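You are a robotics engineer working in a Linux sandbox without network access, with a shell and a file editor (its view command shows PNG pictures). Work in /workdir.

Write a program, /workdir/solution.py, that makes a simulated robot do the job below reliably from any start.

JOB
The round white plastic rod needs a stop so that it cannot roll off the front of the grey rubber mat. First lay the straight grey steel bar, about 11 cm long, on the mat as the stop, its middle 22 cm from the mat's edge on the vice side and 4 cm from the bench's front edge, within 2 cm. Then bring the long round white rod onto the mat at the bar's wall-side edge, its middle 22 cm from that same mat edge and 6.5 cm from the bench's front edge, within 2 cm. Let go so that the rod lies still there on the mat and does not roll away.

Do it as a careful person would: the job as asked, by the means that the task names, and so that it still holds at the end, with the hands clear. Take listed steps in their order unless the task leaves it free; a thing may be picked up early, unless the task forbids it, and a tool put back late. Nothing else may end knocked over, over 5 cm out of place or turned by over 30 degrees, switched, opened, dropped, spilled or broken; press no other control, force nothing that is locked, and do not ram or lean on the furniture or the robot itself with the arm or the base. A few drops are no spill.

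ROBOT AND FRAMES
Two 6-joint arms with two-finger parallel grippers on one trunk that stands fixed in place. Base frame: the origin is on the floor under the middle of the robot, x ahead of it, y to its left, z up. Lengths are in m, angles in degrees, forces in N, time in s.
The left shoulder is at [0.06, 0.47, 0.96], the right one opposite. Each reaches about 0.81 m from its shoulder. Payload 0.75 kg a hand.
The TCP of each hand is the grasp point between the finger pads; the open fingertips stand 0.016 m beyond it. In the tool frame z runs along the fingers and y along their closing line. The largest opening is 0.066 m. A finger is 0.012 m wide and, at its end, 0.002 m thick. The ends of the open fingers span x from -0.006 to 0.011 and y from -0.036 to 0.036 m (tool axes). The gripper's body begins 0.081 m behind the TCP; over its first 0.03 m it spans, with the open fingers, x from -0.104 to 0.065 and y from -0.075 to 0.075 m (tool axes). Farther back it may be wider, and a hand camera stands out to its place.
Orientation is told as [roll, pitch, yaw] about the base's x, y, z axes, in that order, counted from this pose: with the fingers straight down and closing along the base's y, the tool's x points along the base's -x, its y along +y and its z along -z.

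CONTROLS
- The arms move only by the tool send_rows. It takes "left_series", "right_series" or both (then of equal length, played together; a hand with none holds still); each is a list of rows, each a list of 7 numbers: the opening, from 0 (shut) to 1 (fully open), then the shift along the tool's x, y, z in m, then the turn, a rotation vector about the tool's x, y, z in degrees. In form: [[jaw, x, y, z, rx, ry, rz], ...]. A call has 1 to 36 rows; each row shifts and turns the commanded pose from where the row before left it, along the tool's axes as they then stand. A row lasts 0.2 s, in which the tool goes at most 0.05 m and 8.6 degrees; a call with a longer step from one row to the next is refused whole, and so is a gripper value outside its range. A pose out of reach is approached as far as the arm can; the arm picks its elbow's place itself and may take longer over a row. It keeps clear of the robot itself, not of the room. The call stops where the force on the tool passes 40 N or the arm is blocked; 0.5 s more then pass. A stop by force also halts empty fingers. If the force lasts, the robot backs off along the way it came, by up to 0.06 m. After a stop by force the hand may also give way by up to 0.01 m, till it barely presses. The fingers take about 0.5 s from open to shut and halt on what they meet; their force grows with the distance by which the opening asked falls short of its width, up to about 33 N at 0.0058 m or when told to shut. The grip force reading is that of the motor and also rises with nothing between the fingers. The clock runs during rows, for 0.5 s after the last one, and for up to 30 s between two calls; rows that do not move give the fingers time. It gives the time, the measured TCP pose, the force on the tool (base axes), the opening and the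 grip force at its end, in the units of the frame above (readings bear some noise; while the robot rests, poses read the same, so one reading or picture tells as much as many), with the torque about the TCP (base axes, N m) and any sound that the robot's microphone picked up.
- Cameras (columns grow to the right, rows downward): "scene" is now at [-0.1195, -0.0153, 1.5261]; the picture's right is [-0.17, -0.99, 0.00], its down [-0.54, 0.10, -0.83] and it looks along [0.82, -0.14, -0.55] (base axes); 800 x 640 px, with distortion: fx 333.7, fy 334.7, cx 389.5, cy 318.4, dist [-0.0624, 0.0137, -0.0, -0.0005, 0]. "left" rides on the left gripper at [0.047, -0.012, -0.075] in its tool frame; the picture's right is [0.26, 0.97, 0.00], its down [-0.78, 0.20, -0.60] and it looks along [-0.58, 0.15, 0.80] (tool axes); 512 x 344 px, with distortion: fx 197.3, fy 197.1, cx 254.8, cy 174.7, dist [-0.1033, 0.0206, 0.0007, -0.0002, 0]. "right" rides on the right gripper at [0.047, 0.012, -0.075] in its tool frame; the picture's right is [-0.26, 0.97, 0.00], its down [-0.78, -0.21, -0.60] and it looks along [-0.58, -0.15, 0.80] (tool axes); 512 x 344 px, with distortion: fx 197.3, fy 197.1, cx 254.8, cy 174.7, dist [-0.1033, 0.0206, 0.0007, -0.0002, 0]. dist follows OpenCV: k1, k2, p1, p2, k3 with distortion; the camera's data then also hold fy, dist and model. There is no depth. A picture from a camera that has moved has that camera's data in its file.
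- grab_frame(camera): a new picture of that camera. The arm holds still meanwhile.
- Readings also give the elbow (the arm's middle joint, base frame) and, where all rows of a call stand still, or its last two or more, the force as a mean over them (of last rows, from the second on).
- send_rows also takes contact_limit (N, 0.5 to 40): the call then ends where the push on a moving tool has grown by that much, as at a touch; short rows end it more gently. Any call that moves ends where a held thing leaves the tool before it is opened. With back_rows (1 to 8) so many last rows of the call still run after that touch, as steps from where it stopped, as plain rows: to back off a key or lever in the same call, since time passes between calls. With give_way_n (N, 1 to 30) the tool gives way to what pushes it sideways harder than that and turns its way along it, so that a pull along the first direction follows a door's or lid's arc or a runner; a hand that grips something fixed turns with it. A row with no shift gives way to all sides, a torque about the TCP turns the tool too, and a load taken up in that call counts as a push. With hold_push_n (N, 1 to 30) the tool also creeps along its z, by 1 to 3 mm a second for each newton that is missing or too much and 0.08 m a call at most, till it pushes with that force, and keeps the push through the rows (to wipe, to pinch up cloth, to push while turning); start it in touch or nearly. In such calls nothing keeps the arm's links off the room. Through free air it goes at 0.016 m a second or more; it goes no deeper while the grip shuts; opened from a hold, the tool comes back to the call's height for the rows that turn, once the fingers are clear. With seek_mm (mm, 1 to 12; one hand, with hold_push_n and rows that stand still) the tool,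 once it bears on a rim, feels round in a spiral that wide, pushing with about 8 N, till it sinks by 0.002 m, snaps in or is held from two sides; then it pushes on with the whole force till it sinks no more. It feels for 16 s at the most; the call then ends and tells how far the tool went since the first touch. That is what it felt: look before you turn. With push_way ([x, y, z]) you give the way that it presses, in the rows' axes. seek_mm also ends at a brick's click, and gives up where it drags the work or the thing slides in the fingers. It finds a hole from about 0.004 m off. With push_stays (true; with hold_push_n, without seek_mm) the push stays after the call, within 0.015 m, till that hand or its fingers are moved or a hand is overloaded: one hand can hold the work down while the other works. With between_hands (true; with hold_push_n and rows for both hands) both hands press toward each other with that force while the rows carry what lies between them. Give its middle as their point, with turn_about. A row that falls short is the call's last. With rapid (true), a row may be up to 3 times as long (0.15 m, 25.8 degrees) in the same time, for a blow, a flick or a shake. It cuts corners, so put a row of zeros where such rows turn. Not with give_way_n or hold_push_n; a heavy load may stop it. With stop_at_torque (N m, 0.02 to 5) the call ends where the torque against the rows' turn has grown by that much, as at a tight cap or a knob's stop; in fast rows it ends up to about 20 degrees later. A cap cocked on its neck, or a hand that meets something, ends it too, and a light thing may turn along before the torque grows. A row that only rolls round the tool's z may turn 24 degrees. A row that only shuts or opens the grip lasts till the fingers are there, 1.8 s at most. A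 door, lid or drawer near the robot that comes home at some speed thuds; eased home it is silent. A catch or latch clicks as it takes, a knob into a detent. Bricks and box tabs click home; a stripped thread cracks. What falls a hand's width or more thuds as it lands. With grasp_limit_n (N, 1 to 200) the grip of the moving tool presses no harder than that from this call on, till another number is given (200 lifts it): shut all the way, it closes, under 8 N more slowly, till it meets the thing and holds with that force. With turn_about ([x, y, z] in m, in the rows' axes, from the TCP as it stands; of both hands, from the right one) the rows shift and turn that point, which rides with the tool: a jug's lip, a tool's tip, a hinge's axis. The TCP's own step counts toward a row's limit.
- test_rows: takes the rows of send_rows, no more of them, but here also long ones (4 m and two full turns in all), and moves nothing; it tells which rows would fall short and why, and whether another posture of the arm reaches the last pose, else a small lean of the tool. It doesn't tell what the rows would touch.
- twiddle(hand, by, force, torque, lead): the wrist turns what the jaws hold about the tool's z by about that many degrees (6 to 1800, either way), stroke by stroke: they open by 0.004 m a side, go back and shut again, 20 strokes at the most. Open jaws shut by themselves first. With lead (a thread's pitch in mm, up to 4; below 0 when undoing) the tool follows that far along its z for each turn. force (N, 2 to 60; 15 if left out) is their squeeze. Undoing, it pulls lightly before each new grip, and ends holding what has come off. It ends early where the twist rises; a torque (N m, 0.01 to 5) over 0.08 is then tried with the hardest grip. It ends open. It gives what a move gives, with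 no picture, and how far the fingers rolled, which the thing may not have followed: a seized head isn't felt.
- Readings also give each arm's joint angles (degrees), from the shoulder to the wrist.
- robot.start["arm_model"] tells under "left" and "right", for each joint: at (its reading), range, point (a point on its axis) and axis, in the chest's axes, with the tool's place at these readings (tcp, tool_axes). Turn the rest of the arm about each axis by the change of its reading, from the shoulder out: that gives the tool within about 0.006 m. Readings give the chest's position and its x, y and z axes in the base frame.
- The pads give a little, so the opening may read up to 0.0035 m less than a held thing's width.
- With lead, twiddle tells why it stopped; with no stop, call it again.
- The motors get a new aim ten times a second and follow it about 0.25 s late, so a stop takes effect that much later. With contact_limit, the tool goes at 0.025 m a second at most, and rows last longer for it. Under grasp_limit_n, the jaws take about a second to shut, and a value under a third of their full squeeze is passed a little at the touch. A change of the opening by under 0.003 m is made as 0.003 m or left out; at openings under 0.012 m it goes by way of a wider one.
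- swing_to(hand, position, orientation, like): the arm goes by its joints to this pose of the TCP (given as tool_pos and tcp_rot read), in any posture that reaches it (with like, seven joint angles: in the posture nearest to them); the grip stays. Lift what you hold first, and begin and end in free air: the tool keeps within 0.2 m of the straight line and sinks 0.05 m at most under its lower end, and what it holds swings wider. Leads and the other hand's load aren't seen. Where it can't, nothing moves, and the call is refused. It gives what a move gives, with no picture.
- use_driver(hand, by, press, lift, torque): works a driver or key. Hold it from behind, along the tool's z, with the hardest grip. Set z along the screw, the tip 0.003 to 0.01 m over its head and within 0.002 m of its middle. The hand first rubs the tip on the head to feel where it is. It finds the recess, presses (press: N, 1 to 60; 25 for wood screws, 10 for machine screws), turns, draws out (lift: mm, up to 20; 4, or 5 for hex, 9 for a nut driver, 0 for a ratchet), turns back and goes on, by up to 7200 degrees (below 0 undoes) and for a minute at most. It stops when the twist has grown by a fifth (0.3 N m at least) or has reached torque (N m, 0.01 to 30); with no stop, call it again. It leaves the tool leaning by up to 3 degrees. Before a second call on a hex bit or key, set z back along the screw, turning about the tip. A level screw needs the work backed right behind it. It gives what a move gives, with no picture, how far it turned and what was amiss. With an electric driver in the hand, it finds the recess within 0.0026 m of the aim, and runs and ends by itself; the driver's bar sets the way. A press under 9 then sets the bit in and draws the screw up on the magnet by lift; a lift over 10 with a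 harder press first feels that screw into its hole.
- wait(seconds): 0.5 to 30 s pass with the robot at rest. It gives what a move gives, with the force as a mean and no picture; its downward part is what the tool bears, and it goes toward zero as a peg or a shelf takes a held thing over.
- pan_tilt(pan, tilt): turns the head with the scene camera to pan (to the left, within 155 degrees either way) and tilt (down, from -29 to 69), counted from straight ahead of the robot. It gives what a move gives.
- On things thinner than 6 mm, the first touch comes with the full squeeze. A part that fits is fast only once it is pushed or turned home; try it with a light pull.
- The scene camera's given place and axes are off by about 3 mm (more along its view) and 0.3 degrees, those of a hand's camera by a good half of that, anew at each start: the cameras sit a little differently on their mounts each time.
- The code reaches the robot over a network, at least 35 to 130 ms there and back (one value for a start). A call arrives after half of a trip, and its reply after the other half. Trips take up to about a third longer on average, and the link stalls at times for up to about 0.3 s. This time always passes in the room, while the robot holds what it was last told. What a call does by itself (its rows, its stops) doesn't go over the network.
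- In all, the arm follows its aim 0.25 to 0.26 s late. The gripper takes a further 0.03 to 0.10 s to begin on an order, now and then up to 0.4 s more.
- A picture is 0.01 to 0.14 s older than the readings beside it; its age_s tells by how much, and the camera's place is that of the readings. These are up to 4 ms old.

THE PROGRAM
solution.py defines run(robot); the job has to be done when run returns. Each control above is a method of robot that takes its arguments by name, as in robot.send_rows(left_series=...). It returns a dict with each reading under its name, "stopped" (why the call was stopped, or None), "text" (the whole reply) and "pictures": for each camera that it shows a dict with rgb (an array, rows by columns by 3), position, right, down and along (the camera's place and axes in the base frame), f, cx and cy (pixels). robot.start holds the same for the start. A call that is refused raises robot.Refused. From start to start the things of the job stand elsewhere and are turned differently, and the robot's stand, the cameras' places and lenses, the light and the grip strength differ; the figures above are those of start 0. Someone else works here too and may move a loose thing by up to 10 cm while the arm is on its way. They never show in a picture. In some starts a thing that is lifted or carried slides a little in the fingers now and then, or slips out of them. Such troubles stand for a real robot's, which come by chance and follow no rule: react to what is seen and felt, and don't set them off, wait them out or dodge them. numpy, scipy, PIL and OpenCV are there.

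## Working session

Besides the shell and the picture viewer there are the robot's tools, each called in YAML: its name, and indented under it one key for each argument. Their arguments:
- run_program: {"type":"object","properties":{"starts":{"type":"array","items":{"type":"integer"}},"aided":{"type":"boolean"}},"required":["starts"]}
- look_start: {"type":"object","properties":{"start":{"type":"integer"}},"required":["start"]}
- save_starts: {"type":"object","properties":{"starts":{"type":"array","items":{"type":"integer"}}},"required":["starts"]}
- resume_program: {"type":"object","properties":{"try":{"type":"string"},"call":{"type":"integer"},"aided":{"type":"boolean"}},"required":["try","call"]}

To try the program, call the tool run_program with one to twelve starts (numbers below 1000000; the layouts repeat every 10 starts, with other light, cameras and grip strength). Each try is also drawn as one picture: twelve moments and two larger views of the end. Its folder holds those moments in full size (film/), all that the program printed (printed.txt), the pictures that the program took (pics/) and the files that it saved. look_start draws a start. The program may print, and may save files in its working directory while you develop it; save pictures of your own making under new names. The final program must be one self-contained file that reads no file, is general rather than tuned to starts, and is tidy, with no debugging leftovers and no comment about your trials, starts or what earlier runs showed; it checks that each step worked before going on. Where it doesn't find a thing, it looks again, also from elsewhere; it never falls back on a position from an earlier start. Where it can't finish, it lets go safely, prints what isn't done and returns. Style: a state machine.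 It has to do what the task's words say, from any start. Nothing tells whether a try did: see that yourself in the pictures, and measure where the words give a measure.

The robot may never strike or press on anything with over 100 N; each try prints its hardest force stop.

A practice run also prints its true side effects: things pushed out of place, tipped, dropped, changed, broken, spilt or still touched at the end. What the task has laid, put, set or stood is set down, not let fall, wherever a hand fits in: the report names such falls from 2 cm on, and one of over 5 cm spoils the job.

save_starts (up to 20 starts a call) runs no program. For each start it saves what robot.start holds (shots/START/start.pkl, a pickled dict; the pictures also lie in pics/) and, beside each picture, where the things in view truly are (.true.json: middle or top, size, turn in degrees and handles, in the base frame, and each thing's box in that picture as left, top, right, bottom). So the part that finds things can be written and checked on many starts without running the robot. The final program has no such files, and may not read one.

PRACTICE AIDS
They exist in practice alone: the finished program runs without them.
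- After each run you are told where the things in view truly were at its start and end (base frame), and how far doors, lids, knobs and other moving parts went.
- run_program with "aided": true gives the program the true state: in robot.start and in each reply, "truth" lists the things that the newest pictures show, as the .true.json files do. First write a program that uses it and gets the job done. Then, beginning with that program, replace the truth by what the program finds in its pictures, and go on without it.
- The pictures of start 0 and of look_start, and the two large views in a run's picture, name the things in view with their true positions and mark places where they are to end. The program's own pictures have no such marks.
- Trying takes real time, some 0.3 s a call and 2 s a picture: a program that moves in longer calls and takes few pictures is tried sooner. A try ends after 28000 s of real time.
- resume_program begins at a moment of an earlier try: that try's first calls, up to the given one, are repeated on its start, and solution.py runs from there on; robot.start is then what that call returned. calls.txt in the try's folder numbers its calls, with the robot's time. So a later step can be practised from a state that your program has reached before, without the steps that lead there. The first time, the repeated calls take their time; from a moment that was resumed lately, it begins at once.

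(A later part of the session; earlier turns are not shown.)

```bash
cd /workdir && ls && wc -l src/*.py && cat dev/build.py && ls runs | tail -30
```

```text
dev
pics
runs
shots
solution.py
src
start0
   94 src/a_head.py
  191 src/b_fit.py
  250 src/c_scene.py
  290 src/d_arm.py
  222 src/e_plan.py
  452 src/f_job.py
 1499 total
import sys,glob
s=''.join(open(f).read() for f in sorted(glob.glob('/workdir/src/*.py')))
if 'final' not in sys.argv: s+=open('/workdir/dev/harness.py').read()
for x in sys.argv[1:]:
    if x.endswith('.py'): s+=open(x).read()
compile(s,'solution.py','exec'); open('/workdir/solution.py','w').write(s); print(len(s.splitlines()),'lines')
030_start108
030_start97
031_start110
031_start111
031_start112
031_start113
031_start114
031_start115
031_start116
031_start117
031_start118
031_start119
031_start129
032_start129
032_start134
032_start136
032_start138
032_start139
032_start149
033_start134
034_start140
034_start141
034_start142
034_start143
034_start144
034_start145
034_start146
034_start147
034_start148
034_start159
```

```bash
cd /workdir && cat src/a_head.py src/f_job.py
```

```text
"""Lay the steel bar on the rubber mat as a stop, then lay the white rod behind it.

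The head camera finds the bench's front edge, the mat, the vice and the two things. A hand camera
guides each grasp and the rod's last millimetres. Where no arm reaches both a thing and its goal,
the thing is laid down midway and taken anew from there, if need be by the other arm.

Bench coordinates: u runs from the front edge to the wall, v from the mat's edge to the vice.
"""
from dataclasses import dataclass, replace
from enum import Enum, auto
from itertools import product
from operator import attrgetter

import cv2
import numpy as np
from scipy.spatial.transform import Rotation

BENCH_Z = 0.880
MAT_Z = 0.888
UP = np.array([0.0, 0.0, 1.0])


@dataclass(frozen=True)
class Thing:
    name: str
    length: float
    width: float
    height: float
    goal: tuple


BAR = Thing("steel bar", 0.115, 0.025, 0.019, (0.043, -0.216))
ROD = Thing("white rod", 0.152, 0.008, 0.008, (0.065, -0.215))

# The gripper, in tool axes.
FULL_OPENING = 0.066
TIP = 0.016
FINGER_WEDGE = np.array([(-0.006, 0, TIP), (0.006, 0, TIP), (-0.006, 0.002, TIP), (0.006, 0.002, TIP),
                         (-0.021, 0, -0.055), (0.021, 0, -0.055), (-0.021, 0.033, -0.055), (0.021, 0.033, -0.055)])
FINGER_ROOT = np.array([(x, y, z) for x, z in ((0.015, -0.033), (0.025, -0.041), (0.028, -0.066), (-0.020, -0.066))
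                        for y in (0.002, 0.040)] + [(0.028, 0.075, -0.066), (-0.020, 0.075, -0.066)])
HAND_BODY = np.array([(x, y, z) for x in (-0.030, 0.030) for y in (-0.075, 0.075) for z in (-0.079, -0.125)])
HAND_CAMERA = np.array([(x, y, z) for x in (0.030, 0.065) for y in (-0.028, 0.028) for z in (-0.062, -0.111)])
HAND_BRACKET = np.array([(x, y, z) for x in (-0.104, 0.0) for y in (-0.028, 0.028) for z in (-0.081, -0.150)])


def other_than(thing):
    return ROD if thing is BAR else BAR


def heading(angle):
    """Level unit vector at this angle from the base's x."""
    return np.stack([np.cos(angle), np.sin(angle), np.zeros_like(angle)], -1)


def line_turn(angle):
    """The smallest turn that does to a line what a turn by this angle does."""
    return (angle + np.pi / 2) % np.pi - np.pi / 2


def turn_about_up(angle):
    return Rotation.from_rotvec(UP * angle).as_matrix()


def box_corners(low, high):
    return np.array([(x, y, z) for x in (low[0], high[0]) for y in (low[1], high[1]) for z in (low[2], high[2])])


def between_corners(corners, steps=4):
    """Evenly spaced points on the lines between all corners of a convex solid."""
    share = np.linspace(0, 1, steps + 1)[:, None, None, None]
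    return (corners[:, None] * share + corners[None] * (1 - share)).reshape(-1, 3)


@dataclass(frozen=True)
class Place:
    """Where a thing is: its middle, the angle of its length, and how well a picture bears that out."""
    middle: np.ndarray
    angle: float
    score: float = 0.0

    @property
    def axis(self):
        return heading(self.angle)

    @property
    def across(self):
        return heading(self.angle + np.pi / 2)

    def corners(self, thing):
        half = np.array([thing.length, thing.width, thing.height]) / 2
        return self.middle + box_corners(-half, half) @ turn_about_up(self.angle).T




# ---------------------------------------------------------------- the job

# Heights above the grasp.
SEARCH_LOOK = 0.130
FAR_LOOK = 0.090
NEAR_LOOK = 0.040
LIFT = 0.027
DRAW = 0.012

# How far below the bar's top the soft arm is aimed, which makes it press with a few newtons.
PRESS_DEPTH = 0.016

# The (u, v) over which a hand looks for a missing thing.
SEARCH_SPOTS = ((0.08, 0.12), (0.16, 0.12), (0.08, 0.0), (0.08, -0.12), (0.08, -0.24))

# How far from its goal a thing may be seen. As the rod's place follows from the bar's, the bar is allowed less
# until the rod's turn comes, though a step more each time that it is laid.
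TOLERANCE = 0.015
TOLERANCE_STEP = 0.003

# From the bar's middle to the rod's: with a finger between them, the most that the open hand spans, and at the end.
ROD_LAID = 0.0295
ROD_SPANNED = 0.0355
ROD_SNUG = 0.0235


class State(Enum):
    STOW = auto()
    SURVEY = auto()
    SEARCH = auto()
    PLAN = auto()
    FETCH = auto()
    APPROACH = auto()
    GRASP = auto()
    CARRY = auto()
    LINE_UP = auto()
    SET_DOWN = auto()
    RELEASE = auto()
    SNUG = auto()
    WATCH = auto()
    RECOVER = auto()
    GIVE_UP = auto()
    DONE = auto()


class Job:
    """Each state is a method that returns the next state. A Setback leads to RECOVER and a fresh survey."""
    MOST_PLANS = 30
    MOST_SETBACKS = 20
    MOST_MISSES = 3
    TROUBLES = (Setback, ValueError, cv2.error)

    def __init__(self, robot):
        self.rig = Rig(robot)
        self.arms = {side: Arm(self.rig, side) for side in SIGN}
        self.head = np.array(robot.start["pictures"]["scene"]["position"])
        self.bench = self.obstacles = None
        self.places = {BAR: None, ROD: None}
        self.rod_from_bar = None
        self.bar_tolerance = TOLERANCE_STEP
        self.plans = self.setbacks = self.misses = 0
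        self.thing = self.planner = self.move = self.arm = self.grip = self.grasp_pose = self.put_pose = None
        self.trouble = ""

    def run(self):
        state = State.STOW
        while state is not State.DONE:
            try:
                state = getattr(self, state.name.lower())()
            except self.TROUBLES as setback:
                self.setbacks += 1
                self.trouble = str(setback)
                print(f"{state.name}: {setback}")
                state = State.RECOVER if self.setbacks < self.MOST_SETBACKS else State.GIVE_UP

    # ---- looking

    def head_view(self, point, aside, lower):
        x, y, z = point - self.head
        self.rig.do("pan_tilt", pan=float(np.degrees(np.arctan2(y, x)) * 0.8 + aside),
                    tilt=float(np.clip(np.degrees(np.arctan2(-z, np.hypot(x, y))) + lower, 30, 66)))
        return self.rig.view("scene").restore_highlights()

    @staticmethod
    def sight(view, thing, expected, along, across, turn):
        """Where a hand's camera sees a thing, in the terms of that arm's readings."""
        place = Outline(view, thing, expected, FROM_HAND).fit(along, across, turn)
        if place.score < 0.3:
            raise Setback(f"the hand's camera does not find the {thing.name} where it was")
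        return replace(place, middle=np.r_[place.middle[:2], expected.middle[2]])

    def sight_pair(self, bar, reach):
        """The bar near this place, and the way from its middle to the rod that was laid behind it."""
        view = self.arm.view()
        bar = self.sight(view, BAR, bar, 2 * reach, reach, 0.1)
        view.hide(bar.corners(BAR), 0)
        expected = Place(bar.middle + ROD_LAID * self.wallward(bar) + UP * (ROD.height - BAR.height) / 2, bar.angle)
        return bar, self.sight(view, ROD, expected, 0.02, 0.016, 0.14).middle - bar.middle

    def wallward(self, place):
        """The direction across a place that leads to the wall."""
        return place.across * np.sign(place.across @ heading(self.bench.angle))

    def goal(self, thing):
        return self.bench.place(thing, *thing.goal)

    def planner_for(self, thing):
        return Planner(self.obstacles, self.arms, thing, self.places)

    def is_placed(self, thing):
        place, bar = self.places[thing], self.places[BAR]
        if place is None or bar is None:
            return False
        off = np.linalg.norm(self.bench.coordinates(place.middle)[:2] - thing.goal)
        if thing is BAR:
            parallel_to, in_place = self.goal(BAR), off < self.bar_tolerance
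        else:
            behind = (place.middle - bar.middle) @ self.wallward(bar)
            parallel_to, in_place = bar, off < TOLERANCE and 0.012 < behind < ROD_SPANNED
        return in_place and abs(line_turn(place.angle - parallel_to.angle)) < np.radians(8)

    @property
    def leads_to_goal(self):
        return np.allclose(self.move.target.middle, self.goal(self.thing).middle)

    @property
    def is_final_move(self):
        return self.thing is ROD and self.leads_to_goal

    # ---- moving

    def reach_over(self, pose, height):
        """From above, to where the hand's camera has the whole of a thing in view."""
        self.arm.parked = False
        self.arm.move(self.arm.within_reach(pose.at_height(TRANSIT_Z), 0.015), pace=0.04)
        self.hover(pose, height)

    def hover(self, pose, height):
        lookout = pose.shifted(height * UP + 0.015 * pose.axes[:, 0] * [1, 1, 0])
        self.arm.move(self.arm.within_reach(lookout, 0.005))

    def check_unmoved(self, seen, before, along, across):
        """The rod's ends show too poorly to go by."""
        shift = seen.middle - before.middle
        if abs(shift @ seen.across) > across or (self.thing is BAR and abs(shift @ seen.axis) > along):
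            raise Setback(f"the {self.thing.name} is no longer where it was")

    def check_hold(self):
        if not self.arm.holds(self.thing):
            raise Setback(f"the {self.thing.name} is not in the fingers")

    def lift(self, pose, stretch):
        """An arm that does not get the bar up at a long stretch is given a shorter one from then on."""
        try:
            self.arm.settle(pose, 0.004)
        except Setback:
            if self.arm.holds(BAR) and stretch > 0.55:
                self.arm.lifting_reach = min(self.arm.lifting_reach, stretch - 0.007)
            raise
        self.check_hold()

    def let_go(self):
        """Open a little and rise straight, so that no finger drags the thing or its neighbour."""
        self.arm.set_opening(self.arm.opening + (0.007 if self.thing is ROD else 0.012))
        self.arm.rise(0.035)

    def make_free(self):
        """Set down what is still held, and get the fingers clear."""
        arm = self.arm
        if arm is None or arm.parked:
            return
        if self.thing and arm.holds(self.thing):
            arm.lower_to_touch(arm.pose.at_height(BENCH_Z - 0.01))
            self.let_go()
        elif arm.pose.position[2] < MAT_Z + 0.06:
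            arm.rise(0.03)

    def park_arms(self):
        for arm in self.arms.values():
            arm.park()

    def carrying_height(self, passed):
        """How far above its height on the wood the thing goes through these places."""
        planner, source = self.planner, self.move.source
        if not self.move.pick.can_lift(self.thing):
            return self.bench.surface(source.middle) - BENCH_Z + DRAW
        if all(planner.gap(place) > 0.008 for place in passed):
            return LIFT
        return max(LIFT, planner.neighbour.middle[2] + other_than(self.thing).height / 2 - BENCH_Z + 0.015)

    # ---- the states

    def stow(self):
        self.park_arms()
        return State.SURVEY

    def survey(self):
        """With the head's camera, from up to three directions."""
        self.places = {BAR: None, ROD: None}
        for aside, lower in ((0, 0), (20, 8), (-20, -8)):
            if self.bench is None:
                self.bench = find_bench(self.head_view(np.array([0.4, 0.0, BENCH_Z]), 2 * aside, lower))
            if self.bench is None:
                continue
            view = self.head_view(self.bench.corner, aside, lower)
            bench = find_bench(view)
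            if bench is None:
                continue
            self.bench, self.obstacles = bench, Obstacles(view, bench)
            bar = find_thing(view, bench, self.obstacles.vice, BAR) or self.places[BAR]
            rod = find_thing(view, bench, self.obstacles.vice, ROD, behind=bar) or self.places[ROD]
            if bar and self.rod_from_bar is not None and (rod is None or rod.score < 1.5):
                rod = Place(bar.middle + self.rod_from_bar, bar.angle)
            self.places = {BAR: bar, ROD: rod}
            if bar and rod:
                return State.PLAN
        if self.obstacles is None:
            raise Setback("the bench's front edge and the mat are not found")
        return State.SEARCH

    def search(self):
        """What the head's camera misses may lie behind something, so a hand's camera looks from above."""
        for thing in (BAR, ROD):
            beside = self.places[other_than(thing)]
            spots = [self.bench.place(thing, *spot) for spot in SEARCH_SPOTS]
            if beside:
                spots.insert(0, self.bench.place(thing, *self.bench.coordinates(beside.middle)[:2]))
            for spot in spots:
                self.places[thing] = self.places[thing] or self.look_around(thing, spot)
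        self.park_arms()
        return State.PLAN

    def look_around(self, thing, spot):
        grips = [Grip(side, lean, 0.0, 0.0) for side in SIGN for lean in Planner.LEANS]
        grip = self.planner_for(thing).easiest(grips, spot)[1]
        if grip is None:
            return None
        if self.arm is not self.arms[grip.side]:
            self.park_arms()
        self.arm, spot = self.arms[grip.side], grip.facing(spot)
        self.reach_over(grip.pose(thing, spot), SEARCH_LOOK - 0.02 * self.misses)
        view, error = self.arm.view(), np.zeros(3)
        other, beside = other_than(thing), self.places[other_than(thing)]
        if beside and np.linalg.norm(beside.middle - spot.middle) < 0.08:
            seen = self.sight(view, other, beside, 0.04, 0.025, 0.1)
            view.hide(seen.corners(other), 1)
            error = seen.middle - beside.middle
        found = Outline(view, thing, spot, FROM_HAND).fit(0.07, 0.09, 0.6)
        u, v, _ = self.bench.coordinates(found.middle - error)
        found = replace(self.bench.place(thing, u, v), angle=found.angle, score=found.score)
        lies_free = u > 0.7 * thing.width and self.obstacles.clearance(found.middle[None]) > 0.003
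        return found if found.score > 0.5 and lies_free else None

    def plan(self):
        thing = self.thing = next((thing for thing in (BAR, ROD) if not self.is_placed(thing)), None)
        if thing is None:
            print("Done: the bar lies on the mat as the stop, and the rod lies still at its wall side.")
            return State.DONE
        if self.places[thing] is None:
            self.misses += 1
            self.trouble = f"the {thing.name} is not found"
            return State.SURVEY if self.misses < self.MOST_MISSES else State.GIVE_UP
        self.plans += 1
        if self.plans > self.MOST_PLANS:
            self.trouble = "too many attempts"
            return State.GIVE_UP
        if thing is ROD:
            self.bar_tolerance = TOLERANCE
        self.rod_from_bar = None
        self.planner = self.planner_for(thing)
        self.move = self.planner.first_move(self.places[thing], self.goal(thing))
        if self.move is None:
            raise Setback(f"no hand can safely take the {thing.name} where it lies")
        self.arm = self.arms[self.move.pick.side]
        return State.FETCH if isinstance(self.move.pick, Hook) else State.APPROACH

    def fetch(self):
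        """Hook a bar that no grip reaches, and draw it nearer. The next survey shows how far it came."""
        arm, move, hook = self.arm, self.move, self.move.pick
        arm.set_opening(0.0)
        self.reach_over(hook.pose(BAR, move.source), FAR_LOOK)
        seen = self.sight(arm.view(), BAR, move.source, 0.025, 0.02, 0.15)
        for _ in range(2):
            arm.settle(hook.pose(BAR, seen).shifted(NEAR_LOOK * UP), 0.003)
            seen = self.sight(arm.view(), BAR, seen, 0.015, 0.012, 0.08)
        arm.touch_down(hook.pose(BAR, seen))
        pressing = arm.pose.shifted(-PRESS_DEPTH * UP)
        arm.slide([pressing, pressing.shifted(move.target.middle - move.source.middle)])
        arm.rise(0.035)
        return State.STOW

    def approach(self):
        """Look again and again on the way down, until the thing has kept its place between two near looks.

        After a setback, the first look is from another height.
        """
        arm, thing, grip, source = self.arm, self.thing, self.move.pick, self.move.source
        self.reach_over(grip.pose(thing, source), FAR_LOOK + 0.012 * (self.setbacks % 3))
        first = seen = self.sight(arm.view(), thing, source, 0.05 if thing is BAR else 0.025, 0.03, 0.15)
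        self.check_unmoved(first, source, 0.035, 0.028)
        finger = 0.010 if thing is ROD else 0.004
        room = min((self.planner.gap(source) - finger) / 2,
                   Planner.FINGER_ROOM + self.planner.clearance(arm, grip.pose(thing, source)))
        arm.set_opening(thing.width + 2 * np.clip(room, 0.0035, 0.008))
        for look in range(5):
            arm.settle(grip.pose(thing, seen).shifted(NEAR_LOOK * UP), 0.003)
            before, seen = seen, self.sight(arm.view(), thing, seen, 0.03, 0.012, 0.08)
            self.check_unmoved(seen, first, 0.02, 0.012)
            if thing is ROD:  # Its ends are out of view from this near.
                seen = replace(seen, middle=seen.middle - seen.axis * ((seen.middle - first.middle) @ seen.axis))
            if look and abs((seen.middle - before.middle) @ seen.across) < 0.002:
                self.grasp_pose = grip.pose(thing, seen)
                return State.GRASP
        raise Setback(f"the {thing.name} does not lie still")

    def grasp(self):
        """In a steep grip one finger rests on the bench first. The other gets lower once they are nearly shut."""
        self.arm.touch_down(self.grasp_pose)
        if self.move.pick.is_steep:
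            self.arm.set_opening(np.hypot(self.thing.width, self.thing.height) + 0.002)
            self.arm.lower_to_touch(self.grasp_pose.shifted(-0.025 * UP))
        self.arm.set_opening(0.0)
        self.check_hold()
        return State.CARRY

    def carry(self):
        """Low over the bench, so that a slip does no harm."""
        arm, thing, move = self.arm, self.thing, self.move
        held, planned, across = arm.pose, move.pick.pose(thing, move.source), move.source.across
        misreading = held.position - planned.position - across * ((held.position - self.grasp_pose.position) @ across)
        twist = turn_about_up(planned.offset_to(self.grasp_pose)[5])

        def holding_at(grip, place):
            pose = grip.pose(thing, place)
            return Pose(pose.position + misreading, twist @ pose.axes)

        def path(lift, spacing):
            poses = [held.at_height(on_wood + lift)]
            for grip, place in stops[:-1] if self.is_final_move else stops:
                waypoint = holding_at(grip, place).at_height(on_wood + lift)
                if np.linalg.norm(poses[-1].offset_to(waypoint)) > 0.005:
                    poses += poses[-1].line_to(waypoint, spacing, 0.5)
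            return [arm.within_reach(pose, 0.006) for pose in poses]

        self.put_pose = holding_at(move.put, move.target)
        *route, end = self.planner.route(move.source, move.target)
        grips = [move.pick] * (len(route) - 1) + [move.put]
        stops = [(grip, self.planner.detour(grip, place)) for grip, place in zip(grips, route)] + [(move.put, end)]
        on_wood = max(held.position[2], planned.position[2]) - self.bench.surface(move.source.middle) + BENCH_Z
        passed = [replace(move.target, middle=move.source.middle + pose.position - held.position)
                  for pose in path(LIFT, 0.01)]
        lifted, *onward = path(self.carrying_height(passed), 0.07)
        self.lift(lifted, arm.stretch(planned))
        for pose in onward:
            arm.move(pose, pace=0.012)
            self.check_hold()
        return State.LINE_UP if self.is_final_move else State.SET_DOWN

    def line_up(self):
        """The head's camera shows where the rod sits in the fingers, and the hand's camera where the bar lies."""
        arm, move = self.arm, self.move
        still_to_go = self.put_pose.position - arm.pose.position
        expected = replace(move.target, middle=move.target.middle - still_to_go)
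        seen = Outline(arm.view("scene"), ROD, expected, HELD).fit(0.04, 0.012, 0.08)
        if seen.score > 0.55:
            self.put_pose = self.put_pose.shifted(expected.axis * ((expected.middle - seen.middle) @ expected.axis))

        misreading = self.put_pose.position - move.put.pose(ROD, move.target).position
        bar = replace(move.put.facing(self.places[BAR]), middle=self.places[BAR].middle + misreading)
        abreast = -move.put.offset * move.target.axis
        if move.put.offset:
            arm.move(arm.pose.shifted(abreast), pace=0.012)
        for _ in range(2):
            view = arm.view()
            view.hide(arm.held_corners(ROD, move.put.lean), 3)
            bar = self.sight(view, BAR, bar, 0.03, 0.014, 0.1)
            back, rod = self.wallward(bar), move.target.middle + misreading
            rod = rod + back * (ROD_LAID - (rod - bar.middle) @ back)
            self.put_pose = move.put.pose(ROD, Place(rod, bar.angle))
            arm.settle(self.put_pose.shifted(0.020 * UP + abreast), 0.002)
            self.check_hold()
        return State.SET_DOWN

    def set_down(self):
        self.arm.touch_down(self.put_pose)
        self.check_hold()
        return State.RELEASE

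    def release(self):
        self.let_go()
        if self.thing is BAR and self.leads_to_goal:
            self.bar_tolerance = min(self.bar_tolerance + TOLERANCE_STEP, TOLERANCE)
        return State.SNUG if self.is_final_move else State.STOW

    def spanning(self, bar, centre):
        """The open hand over both things, its middle this far behind the bar's."""
        return self.grip.pose(BAR, replace(bar, middle=bar.middle + centre * self.wallward(bar)))

    def snug(self):
        """A finger needed room between the two, so the open hand now spans both and eases the rod up to the bar."""
        arm, bar = self.arm, self.move.put.facing(self.places[BAR])
        rear_finger_lower = np.radians(-3) * (bar.across @ self.wallward(bar))
        grips = [Grip(arm.side, lean, 0.0, rear_finger_lower) for lean in Planner.LEANS]
        self.grip = self.planner_for(BAR).easiest(grips, bar)[1] or self.move.put
        arm.set_opening(FULL_OPENING)
        self.hover(self.spanning(bar, 0.008), FAR_LOOK)
        bar, _ = self.sight_pair(bar, 0.02)
        for _ in range(3):
            arm.settle(self.spanning(bar, 0.008).shifted(NEAR_LOOK * UP), 0.003)
            bar, to_rod = self.sight_pair(bar, 0.01)
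            behind = to_rod @ self.wallward(bar)
            if not ROD_SNUG + 0.003 < behind < ROD_SPANNED:
                break
            front, rear = -BAR.width / 2 - 0.001, ROD_SNUG + ROD.width / 2
            centre = max((front + rear) / 2, behind + ROD.width / 2 + 0.004 - FULL_OPENING / 2)
            arm.touch_down(self.spanning(bar, centre))
            arm.ease_opening(2 * (centre - front))
            arm.set_opening(FULL_OPENING - 0.008)
            arm.rise(0.035)
            arm.set_opening(FULL_OPENING)
        self.hover(self.spanning(bar, 0.008), FAR_LOOK)
        return State.WATCH

    def watch(self):
        """The rod has to keep its place. The bar may hide it from the head's camera, so that place is kept in mind."""
        bar, before = self.sight_pair(self.grip.facing(self.places[BAR]), 0.02)
        self.rig.do("wait", seconds=2.0)
        bar, after = self.sight_pair(bar, 0.005)
        if abs((after - before) @ bar.across) > 0.001:
            raise Setback("the white rod is not at rest")
        self.rod_from_bar = after
        return State.STOW

    def recover(self):
        self.make_free()
        return State.STOW

    def give_up(self):
        try:
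            self.make_free()
            self.park_arms()
        except self.TROUBLES as setback:
            print(f"The hands could not be stowed: {setback}")
        undone = " and the ".join(thing.name for thing in (BAR, ROD) if not self.is_placed(thing))
        print(f"Not done: laying the {undone} ({self.trouble})." if undone else f"Not confirmed: {self.trouble}.")
        return State.DONE


def run(robot):
    Job(robot).run()
```

```bash
cd /workdir && cat src/d_arm.py src/e_plan.py
```

```text
# ---------------------------------------------------------------- the arms

SIGN = {"left": 1, "right": -1}
FINGERS_DOWN = np.diag([-1.0, 1.0, -1.0])
ARM_LINK = 0.303
FOREARM_RADIUS = 0.032
WRIST_TO_TCP = 0.200
TRANSIT_Z = 1.110

# From shoulder to wrist. With the arm any straighter, its joints' friction reads as a force that stops it.
REACH = 0.578
REACH_WITH_BAR = 0.570

# More upward force than the joints' friction accounts for. A folded arm is stiff, and reaches it before it lags.
TOUCH_FORCE = 16.0


class Setback(Exception):
    """A step did not work as it should."""


@dataclass(frozen=True)
class Pose:
    position: np.ndarray
    axes: np.ndarray

    @property
    def wrist(self):
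        return self.position - WRIST_TO_TCP * self.axes[:, 2]

    def shifted(self, shift):
        return Pose(self.position + shift, self.axes)

    def at_height(self, z):
        return self.shifted(UP * (z - self.position[2]))

    def points(self, in_tool_axes):
        return self.position + in_tool_axes @ self.axes.T

    def offset_to(self, other):
        """Shift and rotation vector, in base axes."""
        return np.r_[other.position - self.position, cv2.Rodrigues(other.axes @ self.axes.T)[0].ravel()]

    def line_to(self, other, shift, turn):
        """Evenly spaced poses up to the other one, no farther apart than this shift and turn."""
        offset = self.offset_to(other)
        count = int(max(np.linalg.norm(offset[:3]) / shift, np.linalg.norm(offset[3:]) / turn)) + 1
        return [Pose(self.position + offset[:3] * share, cv2.Rodrigues(offset[3:] * share)[0] @ self.axes)
                for share in np.arange(1, count + 1) / count]


class Rig:
    """The robot and its newest readings."""

    def __init__(self, robot):
        self.robot, self.reading = robot, robot.start

    def do(self, control, **arguments):
        try:
            self.reading = getattr(self.robot, control)(**arguments)
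        except self.robot.Refused as refusal:
            raise Setback(f"{control} was refused: {refusal}") from None

    def view(self, camera):
        return View(self.robot.grab_frame(camera=camera)["pictures"][camera])


class Arm:
    """Moves one hand to within about two millimetres in spite of its soft, sticky joints.

    A joint starts to move only once its command leads it by some lag, which depends on the way it is to go.
    Every move adds that lag to the command, and corrects its estimate from where the joints came to rest.
    """
    # The lag of each joint: from friction alone, and for each metre of lever from friction, own weight and the bar.
    SLACK = np.radians([0.13, 0.30, 0.28, 0.10, 0.16, 0.13])
    DRAG = np.radians([0.0, 1.6, 0.0, 0.0, 0.0, 0.0])
    SAG = np.radians([0.0, 2.65, 1.5, 0.0, 0.0, 0.0])
    BAR_SAG = np.radians([0.0, 1.35, 0.7, 0.0, 0.9, 0.0])
    # A joint is left where it is over a smaller error than this.
    STILL = np.radians([0.05, 0.06, 0.08, 0.15, 0.12, 0.15])
    TURN_BACK = np.radians([0.08, 0.15, 0.18, 0.25, 0.25, 0.25])

    def __init__(self, rig, side):
        self.rig, self.side = rig, side
        start = rig.reading
        model = start["arm_model"][side]
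        chest = Pose(np.array(start["chest position"]), np.array(start["chest axes"]).T)
        self.real_joints = np.linalg.norm(model["axis"], axis=1) > 0.5
        self.model_angles = np.radians(model["at"])[self.real_joints]
        self.pivots = chest.points(np.array(model["point"])[self.real_joints])
        hinges = np.array(model["axis"])[self.real_joints] @ chest.axes.T
        self.hinges = hinges / np.linalg.norm(hinges, axis=1, keepdims=True)
        self.model_tool = Pose(chest.points(np.array(model["tcp"])),
                               Rotation.from_matrix(chest.axes @ np.array(model["tool_axes"]).T).as_matrix())
        self.shoulder = self.pivots[1]
        self.aim = self.pose
        self.jaw = 1.0
        self.parked = False
        self.way = np.zeros(6)
        self.learned = np.zeros((2, 6))
        self.lifting_reach = REACH_WITH_BAR

    def read(self, name):
        return self.rig.reading[f"{self.side}_{name}"]

    @property
    def pose(self):
        turn = Rotation.from_euler("xyz", self.read("tcp_rot"), degrees=True).as_matrix()
        return Pose(np.array(self.read("tool_pos"), float), turn @ FINGERS_DOWN)

    @property
    def opening(self):
        return self.read("grip_width")

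    def forward(self, angles):
        """The tool's pose at these joint angles, and its Jacobian."""
        turn, shift, pivots, hinges = np.eye(3), np.zeros(3), [], []
        for hinge, pivot, angle in zip(self.hinges, self.pivots, angles - self.model_angles):
            pivots.append(turn @ pivot + shift)
            hinges.append(turn @ hinge)
            joint = cv2.Rodrigues(hinge * angle)[0]
            turn, shift = turn @ joint, shift + turn @ (pivot - joint @ pivot)
        pose = Pose(turn @ self.model_tool.position + shift, turn @ self.model_tool.axes)
        return pose, np.hstack([np.cross(hinges, pose.position - np.array(pivots)), hinges]).T

    def angles_for(self, pose, near=None):
        angles = np.radians(self.read("joint angles"))[self.real_joints] if near is None else near
        for _ in range(40):
            reached, jacobian = self.forward(angles)
            error = reached.offset_to(pose)
            if np.abs(error).max() < 1e-5:
                break
            step = np.linalg.solve(jacobian.T @ jacobian + 1e-6 * np.eye(6), jacobian.T @ error)
            angles = angles + step * min(1, 0.2 / np.abs(step).max())
        return angles

    def lag(self, angles, way):
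        """How far each command has to lead its joint, if that is to go this way (1, -1, or between to rest)."""
        lever = self.forward(angles)[1][2]
        sag = lever * (self.SAG + self.BAR_SAG * self.holds(BAR))
        learned = self.learned[0] * (1 + way) / 2 + self.learned[1] * (1 - way) / 2
        return sag + way * (self.SLACK + self.DRAG * np.abs(lever)) + learned

    def sinking_way(self):
        return np.sign(self.angles_for(self.pose.shifted(-0.003 * UP)) - self.angles_for(self.pose))

    def resting_aim(self, way):
        """The command under which the hand stays where it is, its joints having come there this way."""
        angles = self.angles_for(self.pose)
        return self.forward(angles + self.lag(angles, way))[0]

    def elbow_for(self, pose):
        """Upper arm and forearm are of one length, and the elbow stands above the line between their ends."""
        half = (pose.wrist - self.shoulder) / 2
        upward = UP - half * half[2] / (half @ half)
        return self.shoulder + half + upward * np.sqrt(max(ARM_LINK ** 2 - half @ half, 0) / (upward @ upward))

    def stretch(self, pose):
        """From shoulder to wrist, once the hand has lifted a thing from this pose."""
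        return np.linalg.norm(pose.wrist + 0.03 * UP - self.shoulder)

    def within_reach(self, pose, spare=0.0):
        """The pose, drawn level toward the shoulder as far as needed."""
        reach = (REACH_WITH_BAR if self.holds(BAR) else REACH) - spare
        arm = pose.wrist - self.shoulder
        excess = 1 - np.sqrt(reach ** 2 - arm[2] ** 2) / np.linalg.norm(arm[:2])
        return pose.shifted(-max(excess, 0) * arm * [1, 1, 0])

    def send(self, aims):
        rows = []
        for aim in aims:
            for step in self.aim.line_to(aim, 0.048, np.radians(8.3)):
                shift, turn = self.aim.offset_to(step).reshape(2, 3) @ self.aim.axes
                rows.append([self.jaw, *shift.tolist(), *np.degrees(turn).tolist()])
                self.aim = step
        for first in range(0, len(rows), 36):
            self.rig.do("send_rows", **{f"{self.side}_series": rows[first:first + 36]})
            if self.rig.reading["stopped"]:  # The command is now the pose at the stop, and the arm has sagged from it.
                self.aim = self.resting_aim(self.sinking_way())
                raise Setback(f"the {self.side} arm was stopped: {self.rig.reading['stopped']}")

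    def move(self, goal, pace=0.025, free=True, start=None):
        """Go straight to the goal, by pace metres a row. Only a move through free air teaches the lags."""
        start = start or self.pose
        angles = self.angles_for(start)
        lag = self.angles_for(self.aim) - angles
        turn_back = self.TURN_BACK if free else 3 * self.TURN_BACK
        moved, aims = np.zeros(6, bool), []
        for pose in start.line_to(self.within_reach(goal), pace, np.radians(5)):
            target = self.angles_for(pose, angles)
            way = np.sign(target - angles)
            moving = np.abs(target - angles) > np.where(way == self.way, self.STILL, turn_back)
            moved |= moving
            self.way = np.where(moving, way, self.way)
            lag = np.where(moving, self.lag(target, way), lag)
            if not aims:
                aims.append(self.forward(angles + lag)[0])
            angles = np.where(moving, target, angles)
            aims.append(self.forward(angles + lag)[0])
        self.send(aims + aims[-1:])
        if free:
            surprise = np.clip(angles - self.angles_for(self.pose), -0.012, 0.012) * moved
            self.learned += 0.4 * surprise * [self.way > 0, self.way < 0]

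    def settle(self, goal, tolerance, pace=0.012):
        """Move, then correct until the hand is within the tolerance or will get no nearer."""
        goal = self.within_reach(goal)
        for _ in range(4):
            self.move(goal, pace)
            error = np.linalg.norm(self.pose.offset_to(goal) * [1, 1, 0.4, 0.06, 0.06, 0.06])
            if error < tolerance:
                return
        if error > tolerance + 0.007:
            raise Setback(f"the {self.side} hand does not get to its place")

    def lower_to_touch(self, lowest):
        """Step straight down toward this pose until the hand sinks no more, then take the push off it."""
        step = 0.003
        self.way = self.sinking_way()
        for z in np.arange(self.pose.position[2] - step, lowest.position[2], -step):
            before = self.pose.position[2]
            self.move(lowest.at_height(z), free=False)
            short, sunk = self.pose.position[2] - z, before - self.pose.position[2]
            pressing = short > 0.004 or self.read("contact_force")[2] > TOUCH_FORCE
            if short > 0.0065 or (pressing and sunk < 0.001):
                self.send([self.resting_aim(0.3 * self.way)] * 2)
                return
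        raise Setback("the hand found nothing to rest on")

    def touch_down(self, pose):
        """Come down on a pose whose true height may differ from its reading by a good centimetre."""
        self.settle(pose.shifted(0.018 * UP), 0.002)
        self.lower_to_touch(pose.shifted(-0.025 * UP))

    def slide(self, poses):
        """Aim at poses that lie below what the hand rests on, so that it presses all the way."""
        for start, goal in zip([self.pose] + poses, poses):
            self.move(goal, pace=0.007, free=False, start=self.within_reach(start))

    def rise(self, height):
        self.move(self.pose.shifted(height * UP), pace=0.007)

    def set_opening(self, opening):
        self.jaw = float(np.clip(opening / FULL_OPENING, 0, 1))
        self.send([self.aim] * 2)

    def ease_opening(self, opening):
        """Change the opening slowly, so that what a finger pushes gains no speed."""
        count = int(abs(opening - self.jaw * FULL_OPENING) / 0.0032) or 1
        jaws = np.linspace(self.jaw, opening / FULL_OPENING, count + 1)[1:].tolist()
        self.rig.do("send_rows", **{f"{self.side}_series": [[jaw] + [0.0] * 6 for jaw in jaws]})
        self.jaw = jaws[-1]

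    def park(self):
        """Rise and go out of the head camera's way. The last swing makes the command known exactly."""
        if self.parked:
            return
        if self.pose.position[2] < TRANSIT_Z - 0.02:
            self.move(self.within_reach(self.pose.at_height(TRANSIT_Z), 0.015))
        yaw = -90.0 * SIGN[self.side]
        park = Pose(self.shoulder + (0.22, 0.0, 0.18), turn_about_up(np.radians(yaw)) @ FINGERS_DOWN)
        self.jaw = 1.0
        self.move(park, pace=0.04)
        self.rig.do("swing_to", hand=self.side, position=park.position.tolist(), orientation=[0.0, 0.0, yaw])
        self.aim = self.pose if self.rig.reading["stopped"] else park
        self.way = np.zeros(6)
        self.parked = True

    def holds(self, thing):
        return self.jaw == 0 and -0.0045 < self.opening - thing.width < 0.4 * thing.height

    def held_corners(self, thing, lean):
        """A box around wherever along its length a held thing may be."""
        half = np.array([0.8 * thing.length, thing.width / 2, thing.height / 2 + 0.002])
        level = Rotation.from_euler("Y", lean).apply(box_corners(-half, half))
        return self.pose.points(level + (0, 0, TIP - thing.height / 2))

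    def view(self, camera=None):
        """A picture, by default of the hand's own camera, with the fingers hidden."""
        view = self.rig.view(camera or self.side)
        for part in finger_parts(FINGER_WEDGE, self.opening) + finger_parts(FINGER_ROOT, self.opening):
            view.hide(self.pose.points(part), 1 if camera else 4)
        return view


def finger_parts(part, opening):
    """This part of both fingers, in tool axes."""
    return [(part + (0, opening / 2, 0)) * (1, side, 1) for side in (1, -1)]


# ---------------------------------------------------------------- planning

# The u at which things are carried past the bar's place.
LANE = 0.079

# A bar that slips may stray as it lands, so it is kept this far from the rod, which would roll off the bench.
BERTH = 0.035


@dataclass(frozen=True)
class Grip:
    """How a hand holds a thing: leaning and off its middle toward the arm's own side, and tilted across it."""
    side: str
    lean: float
    offset: float
    tilt: float

    def facing(self, place):
        """The same place, with its axis pointing to the arm's own side."""
        own = SIGN[self.side] * np.pi / 2
        return replace(place, angle=own + line_turn(place.angle - own))

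    def pose(self, thing, place):
        """The fingers around the thing, with their tips on the surface that it lies on."""
        axes = (turn_about_up(place.angle + np.pi) @ FINGERS_DOWN
                @ Rotation.from_euler("XY", [self.tilt, -self.lean]).as_matrix())
        below = thing.height / 2 - 0.006 * abs(np.sin(self.lean)) - thing.width / 2 * abs(np.sin(self.tilt))
        tips = place.middle + (self.offset - below * np.tan(self.lean)) * place.axis - below * UP
        return Pose(tips - TIP * axes[:, 2], axes)

    def reach(self, thing):
        return REACH_WITH_BAR if thing is BAR else REACH

    @property
    def awkwardness(self):
        return (np.degrees(self.lean) / 25) ** 4 + (self.offset / 0.05) ** 2 + (np.degrees(self.tilt) / 6) ** 2

    @property
    def is_steep(self):
        return abs(self.tilt) > np.radians(12)

    def can_lift(self, thing):
        """A steep grip, or one at the heavy bar's end, is only good for drawing the thing along the bench."""
        return not self.is_steep and (thing is ROD or self.offset == 0)


class Hook(Grip):
    """The shut fingertips behind a thing's far edge. They may tilt much more than a grip, and so reach farther."""

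    def pose(self, thing, place):
        axes = super().pose(thing, place).axes
        beyond = (thing.width / 2 + 0.007) * place.across * np.sign(place.across @ axes[:, 2])
        tips = place.middle + self.offset * place.axis + beyond + thing.height / 2 * UP
        return Pose(tips - TIP * axes[:, 2], axes)

    def reach(self, thing):
        return REACH

    @property
    def awkwardness(self):
        return (np.degrees(self.lean) / 25) ** 2 + (self.offset / 0.03) ** 2 + (np.degrees(self.tilt) / 30) ** 2


@dataclass(frozen=True)
class Station:
    """A place with, for each arm and each hold, the easiest grip there, its strain and whether it can lift."""
    place: Place
    grips: tuple
    strains: np.ndarray
    lifts: np.ndarray


@dataclass(frozen=True)
class Move:
    """One carry by one arm."""
    cost: float
    pick: Grip
    put: Grip
    source: Place
    target: Place


class Planner:
    """Chooses the arm and its grip, and places to grip anew or change hands where one grip cannot do it all."""
    EACH_MOVE = 5.0
    FINGER_ROOM = 0.005
    LEANS = np.radians(np.r_[-20:12:4, 12:41:2])
    TILTS = np.radians([0, -3, 3, -6, 6, -10, 10, -14, 14, -18, 18, -22, 22, -26, 26])

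    def __init__(self, obstacles, arms, thing, places):
        self.obstacles, self.bench, self.arms, self.thing = obstacles, obstacles.bench, arms, thing
        self.neighbour = places[other_than(thing)]
        self.holds = list(product(SIGN, self.LEANS, (0.0, 0.02, 0.04) if thing is ROD else (0.0, 0.035)))
        wrist = box_corners((-0.035, -0.035, -0.125), (0.035, 0.035, -0.230))
        fingers = finger_parts(FINGER_WEDGE, thing.width + 2 * self.FINGER_ROOM)
        parts = [between_corners(part, 5) for part in fingers]
        parts += [between_corners(part, 2) for part in (HAND_BODY, HAND_CAMERA, HAND_BRACKET, wrist)]
        self.hand = np.unique(np.vstack(parts).round(4), axis=0)

    def gap(self, place):
        """The free space between the thing, lying here, and the other one."""
        if self.neighbour is None:
            return np.inf
        lines = [p.middle[:2] + np.linspace(-0.5, 0.5, 80)[:, None] * (t.length - t.width / 2) * p.axis[:2]
                 for t, p in ((self.thing, place), (other_than(self.thing), self.neighbour))]
        return np.linalg.norm(lines[0][:, None] - lines[1], axis=-1).min() - (BAR.width + ROD.width) / 2

    def hazard(self, place):
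        return (max(BERTH - self.gap(place), 0) / 0.006) ** 2 if self.thing is BAR else 0.0

    def clearance(self, arm, pose):
        """The least distance of the hand and the forearm from the obstacles."""
        forearm = np.linspace(pose.wrist, arm.elbow_for(pose), 20)
        return min(self.obstacles.clearance(pose.points(self.hand)), self.obstacles.clearance(forearm) - FOREARM_RADIUS)

    def strain(self, grip, place, bound=np.inf):
        """How awkward a grip is: far from upright, at the mat's edge, at the end of the reach or near an obstacle."""
        strain = grip.awkwardness
        if strain >= bound:
            return np.inf
        arm, pose = self.arms[grip.side], grip.pose(self.thing, grip.facing(place))
        middle, tips = self.bench.coordinates(np.array([place.middle, pose.points(TIP * UP)]))[:, 1]
        stretch = arm.stretch(pose)
        spare = grip.reach(self.thing) - stretch
        too_heavy = self.thing is BAR and grip.can_lift(BAR) and stretch > arm.lifting_reach
        strain += 4 * (tips * np.sign(middle) < 0.015) + (max(0.02 - spare, 0) / 0.008) ** 2 + 20 * too_heavy
        if strain >= bound or not 0 < spare < 0.37:
            return np.inf
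        clearance = self.clearance(arm, pose)
        return strain + (max(0.02 - clearance, 0) / 0.006) ** 2 if clearance > -0.003 else np.inf

    def easiest(self, grips, place):
        """The least strain among these grips, and the grip that has it or None."""
        least, easiest = np.inf, None
        for grip in grips:
            strain = self.strain(grip, place, least)
            if strain < least:
                least, easiest = strain, grip
        return least, easiest

    def station(self, place, most_tilt):
        tilts = self.TILTS[np.abs(self.TILTS) <= np.radians(most_tilt)]
        strains, grips = zip(*(self.easiest([Grip(*hold, tilt) for tilt in tilts], place) for hold in self.holds))
        lifts = [grip is not None and grip.can_lift(self.thing) for grip in grips]
        return Station(place, grips, np.array(strains) + self.hazard(place) / 2, np.array(lifts))

    def carry(self, start, end, may_draw=False):
        """The best carry by one arm. The thing stays level only if the hold is the same at both ends."""
        costs = self.EACH_MOVE + start.strains + end.strains + np.where(start.lifts, 0, 1 if may_draw else np.inf)
        best = np.argmin(costs)
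        return Move(costs[best], start.grips[best], end.grips[best], start.place, end.place)

    def first_move(self, source, goal):
        """The first carry of the easiest way from the source to the goal in up to three carries, or None."""
        start, stations = self.station(source, 26), [self.station(goal, 6)]
        if self.carry(start, stations[0]).cost > 2 * self.EACH_MOVE + self.hazard(source) / 2:
            stations += [self.station(place, 10) for place in self.midway_places(source)]
        costs = np.array([[self.carry(a, b).cost for b in stations] for a in stations])
        costs[0, 0] = 0
        to_go = np.min(costs + costs[:, 0], 1)
        moves = [self.carry(start, station, self.may_draw(source, station.place)) for station in stations]
        totals = to_go + [move.cost for move in moves]
        if not np.isfinite(totals.min()):
            return self.fetch(source) if self.thing is BAR else None
        best = moves[np.argmin(totals)]
        return replace(best, source=best.pick.facing(best.source), target=best.put.facing(best.target))

    def fetch(self, source):
        """The move that hooks the bar and draws it toward the front edge, or None."""
        target = replace(source, middle=source.middle - 0.05 * heading(self.bench.angle))
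        if self.gap(target) < 0.03 or self.bench.coordinates(target.middle)[0] < LANE:
            return None
        tilts = np.radians(np.r_[-52:-20:3, 22:53:3])
        hooks = [Hook(*hook) for hook in product(SIGN, self.LEANS, (0.0, -0.02, 0.02, 0.035), tilts)]
        hooks = [hook for hook in hooks if np.isfinite(self.strain(hook, source))]
        costs = [self.strain(hook, source) + self.strain(hook, target) for hook in hooks]
        if not np.isfinite(costs).any():
            return None
        hook = hooks[np.argmin(costs)]
        return Move(min(costs), hook, hook, hook.facing(source), hook.facing(target))

    def midway_places(self, source):
        """Places where the thing lies flat, wholly on the wood or mostly on the mat, with room for the fingers."""
        on_wood = self.thing.length / 2 + 0.012
        vs = np.r_[on_wood + 0.03, on_wood, -0.025 - np.arange(5) * 0.025]
        for u, v in product(0.034 + np.arange(6) * 0.012, vs):
            place = self.bench.place(self.thing, u, v)
            if np.linalg.norm(place.middle - source.middle) > 0.02 and self.gap(place) > 0.016:
                yield place

    def route(self, source, target):
        """The places that the carried thing passes: across into a free lane, along it, and on to the target.

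        A bar from far back first lines up with the passage between the grinder's disc and the vice's plate.
        """
        (u, v, _), (to_u, to_v, _) = self.bench.coordinates(np.array([source.middle, target.middle]))
        if self.thing is BAR:
            lane, passage = np.clip(u, to_u, max(to_u, LANE)), self.obstacles.vice - BAR.length / 2 - 0.03
            stops = [(u, passage), (lane, passage)] if u > 0.14 and v > 0 else [(lane, v)]
            stops += [(lane, max(to_v, min(v, past))) for past in (0.0, -0.07)] + [(to_u, to_v)]
        else:
            stops = [(max(to_u, LANE), v), (max(to_u, LANE), to_v), (to_u, to_v)]
        return [replace(self.bench.place(self.thing, *stop), angle=target.angle) for stop in stops]

    def detour(self, grip, place):
        """A place on the route, moved toward the wall while the hazard falls by more than the strain rises."""
        while self.hazard(place):
            further = replace(place, middle=place.middle + 0.003 * heading(self.bench.angle))
            here, there = (self.hazard(spot) + self.strain(grip, spot) for spot in (place, further))
            if there >= here:
                break
            place = further
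        return place

    def may_draw(self, source, target):
        """Whether the route goes neither up onto the mat nor across the other thing."""
        ends = [source] + self.route(source, target)
        passed = [replace(b, middle=middle)
                  for a, b in zip(ends, ends[1:]) for middle in np.linspace(a.middle, b.middle, 6)]
        return target.middle[2] < source.middle[2] + 0.004 and all(self.gap(place) > 0.004 for place in passed)
```

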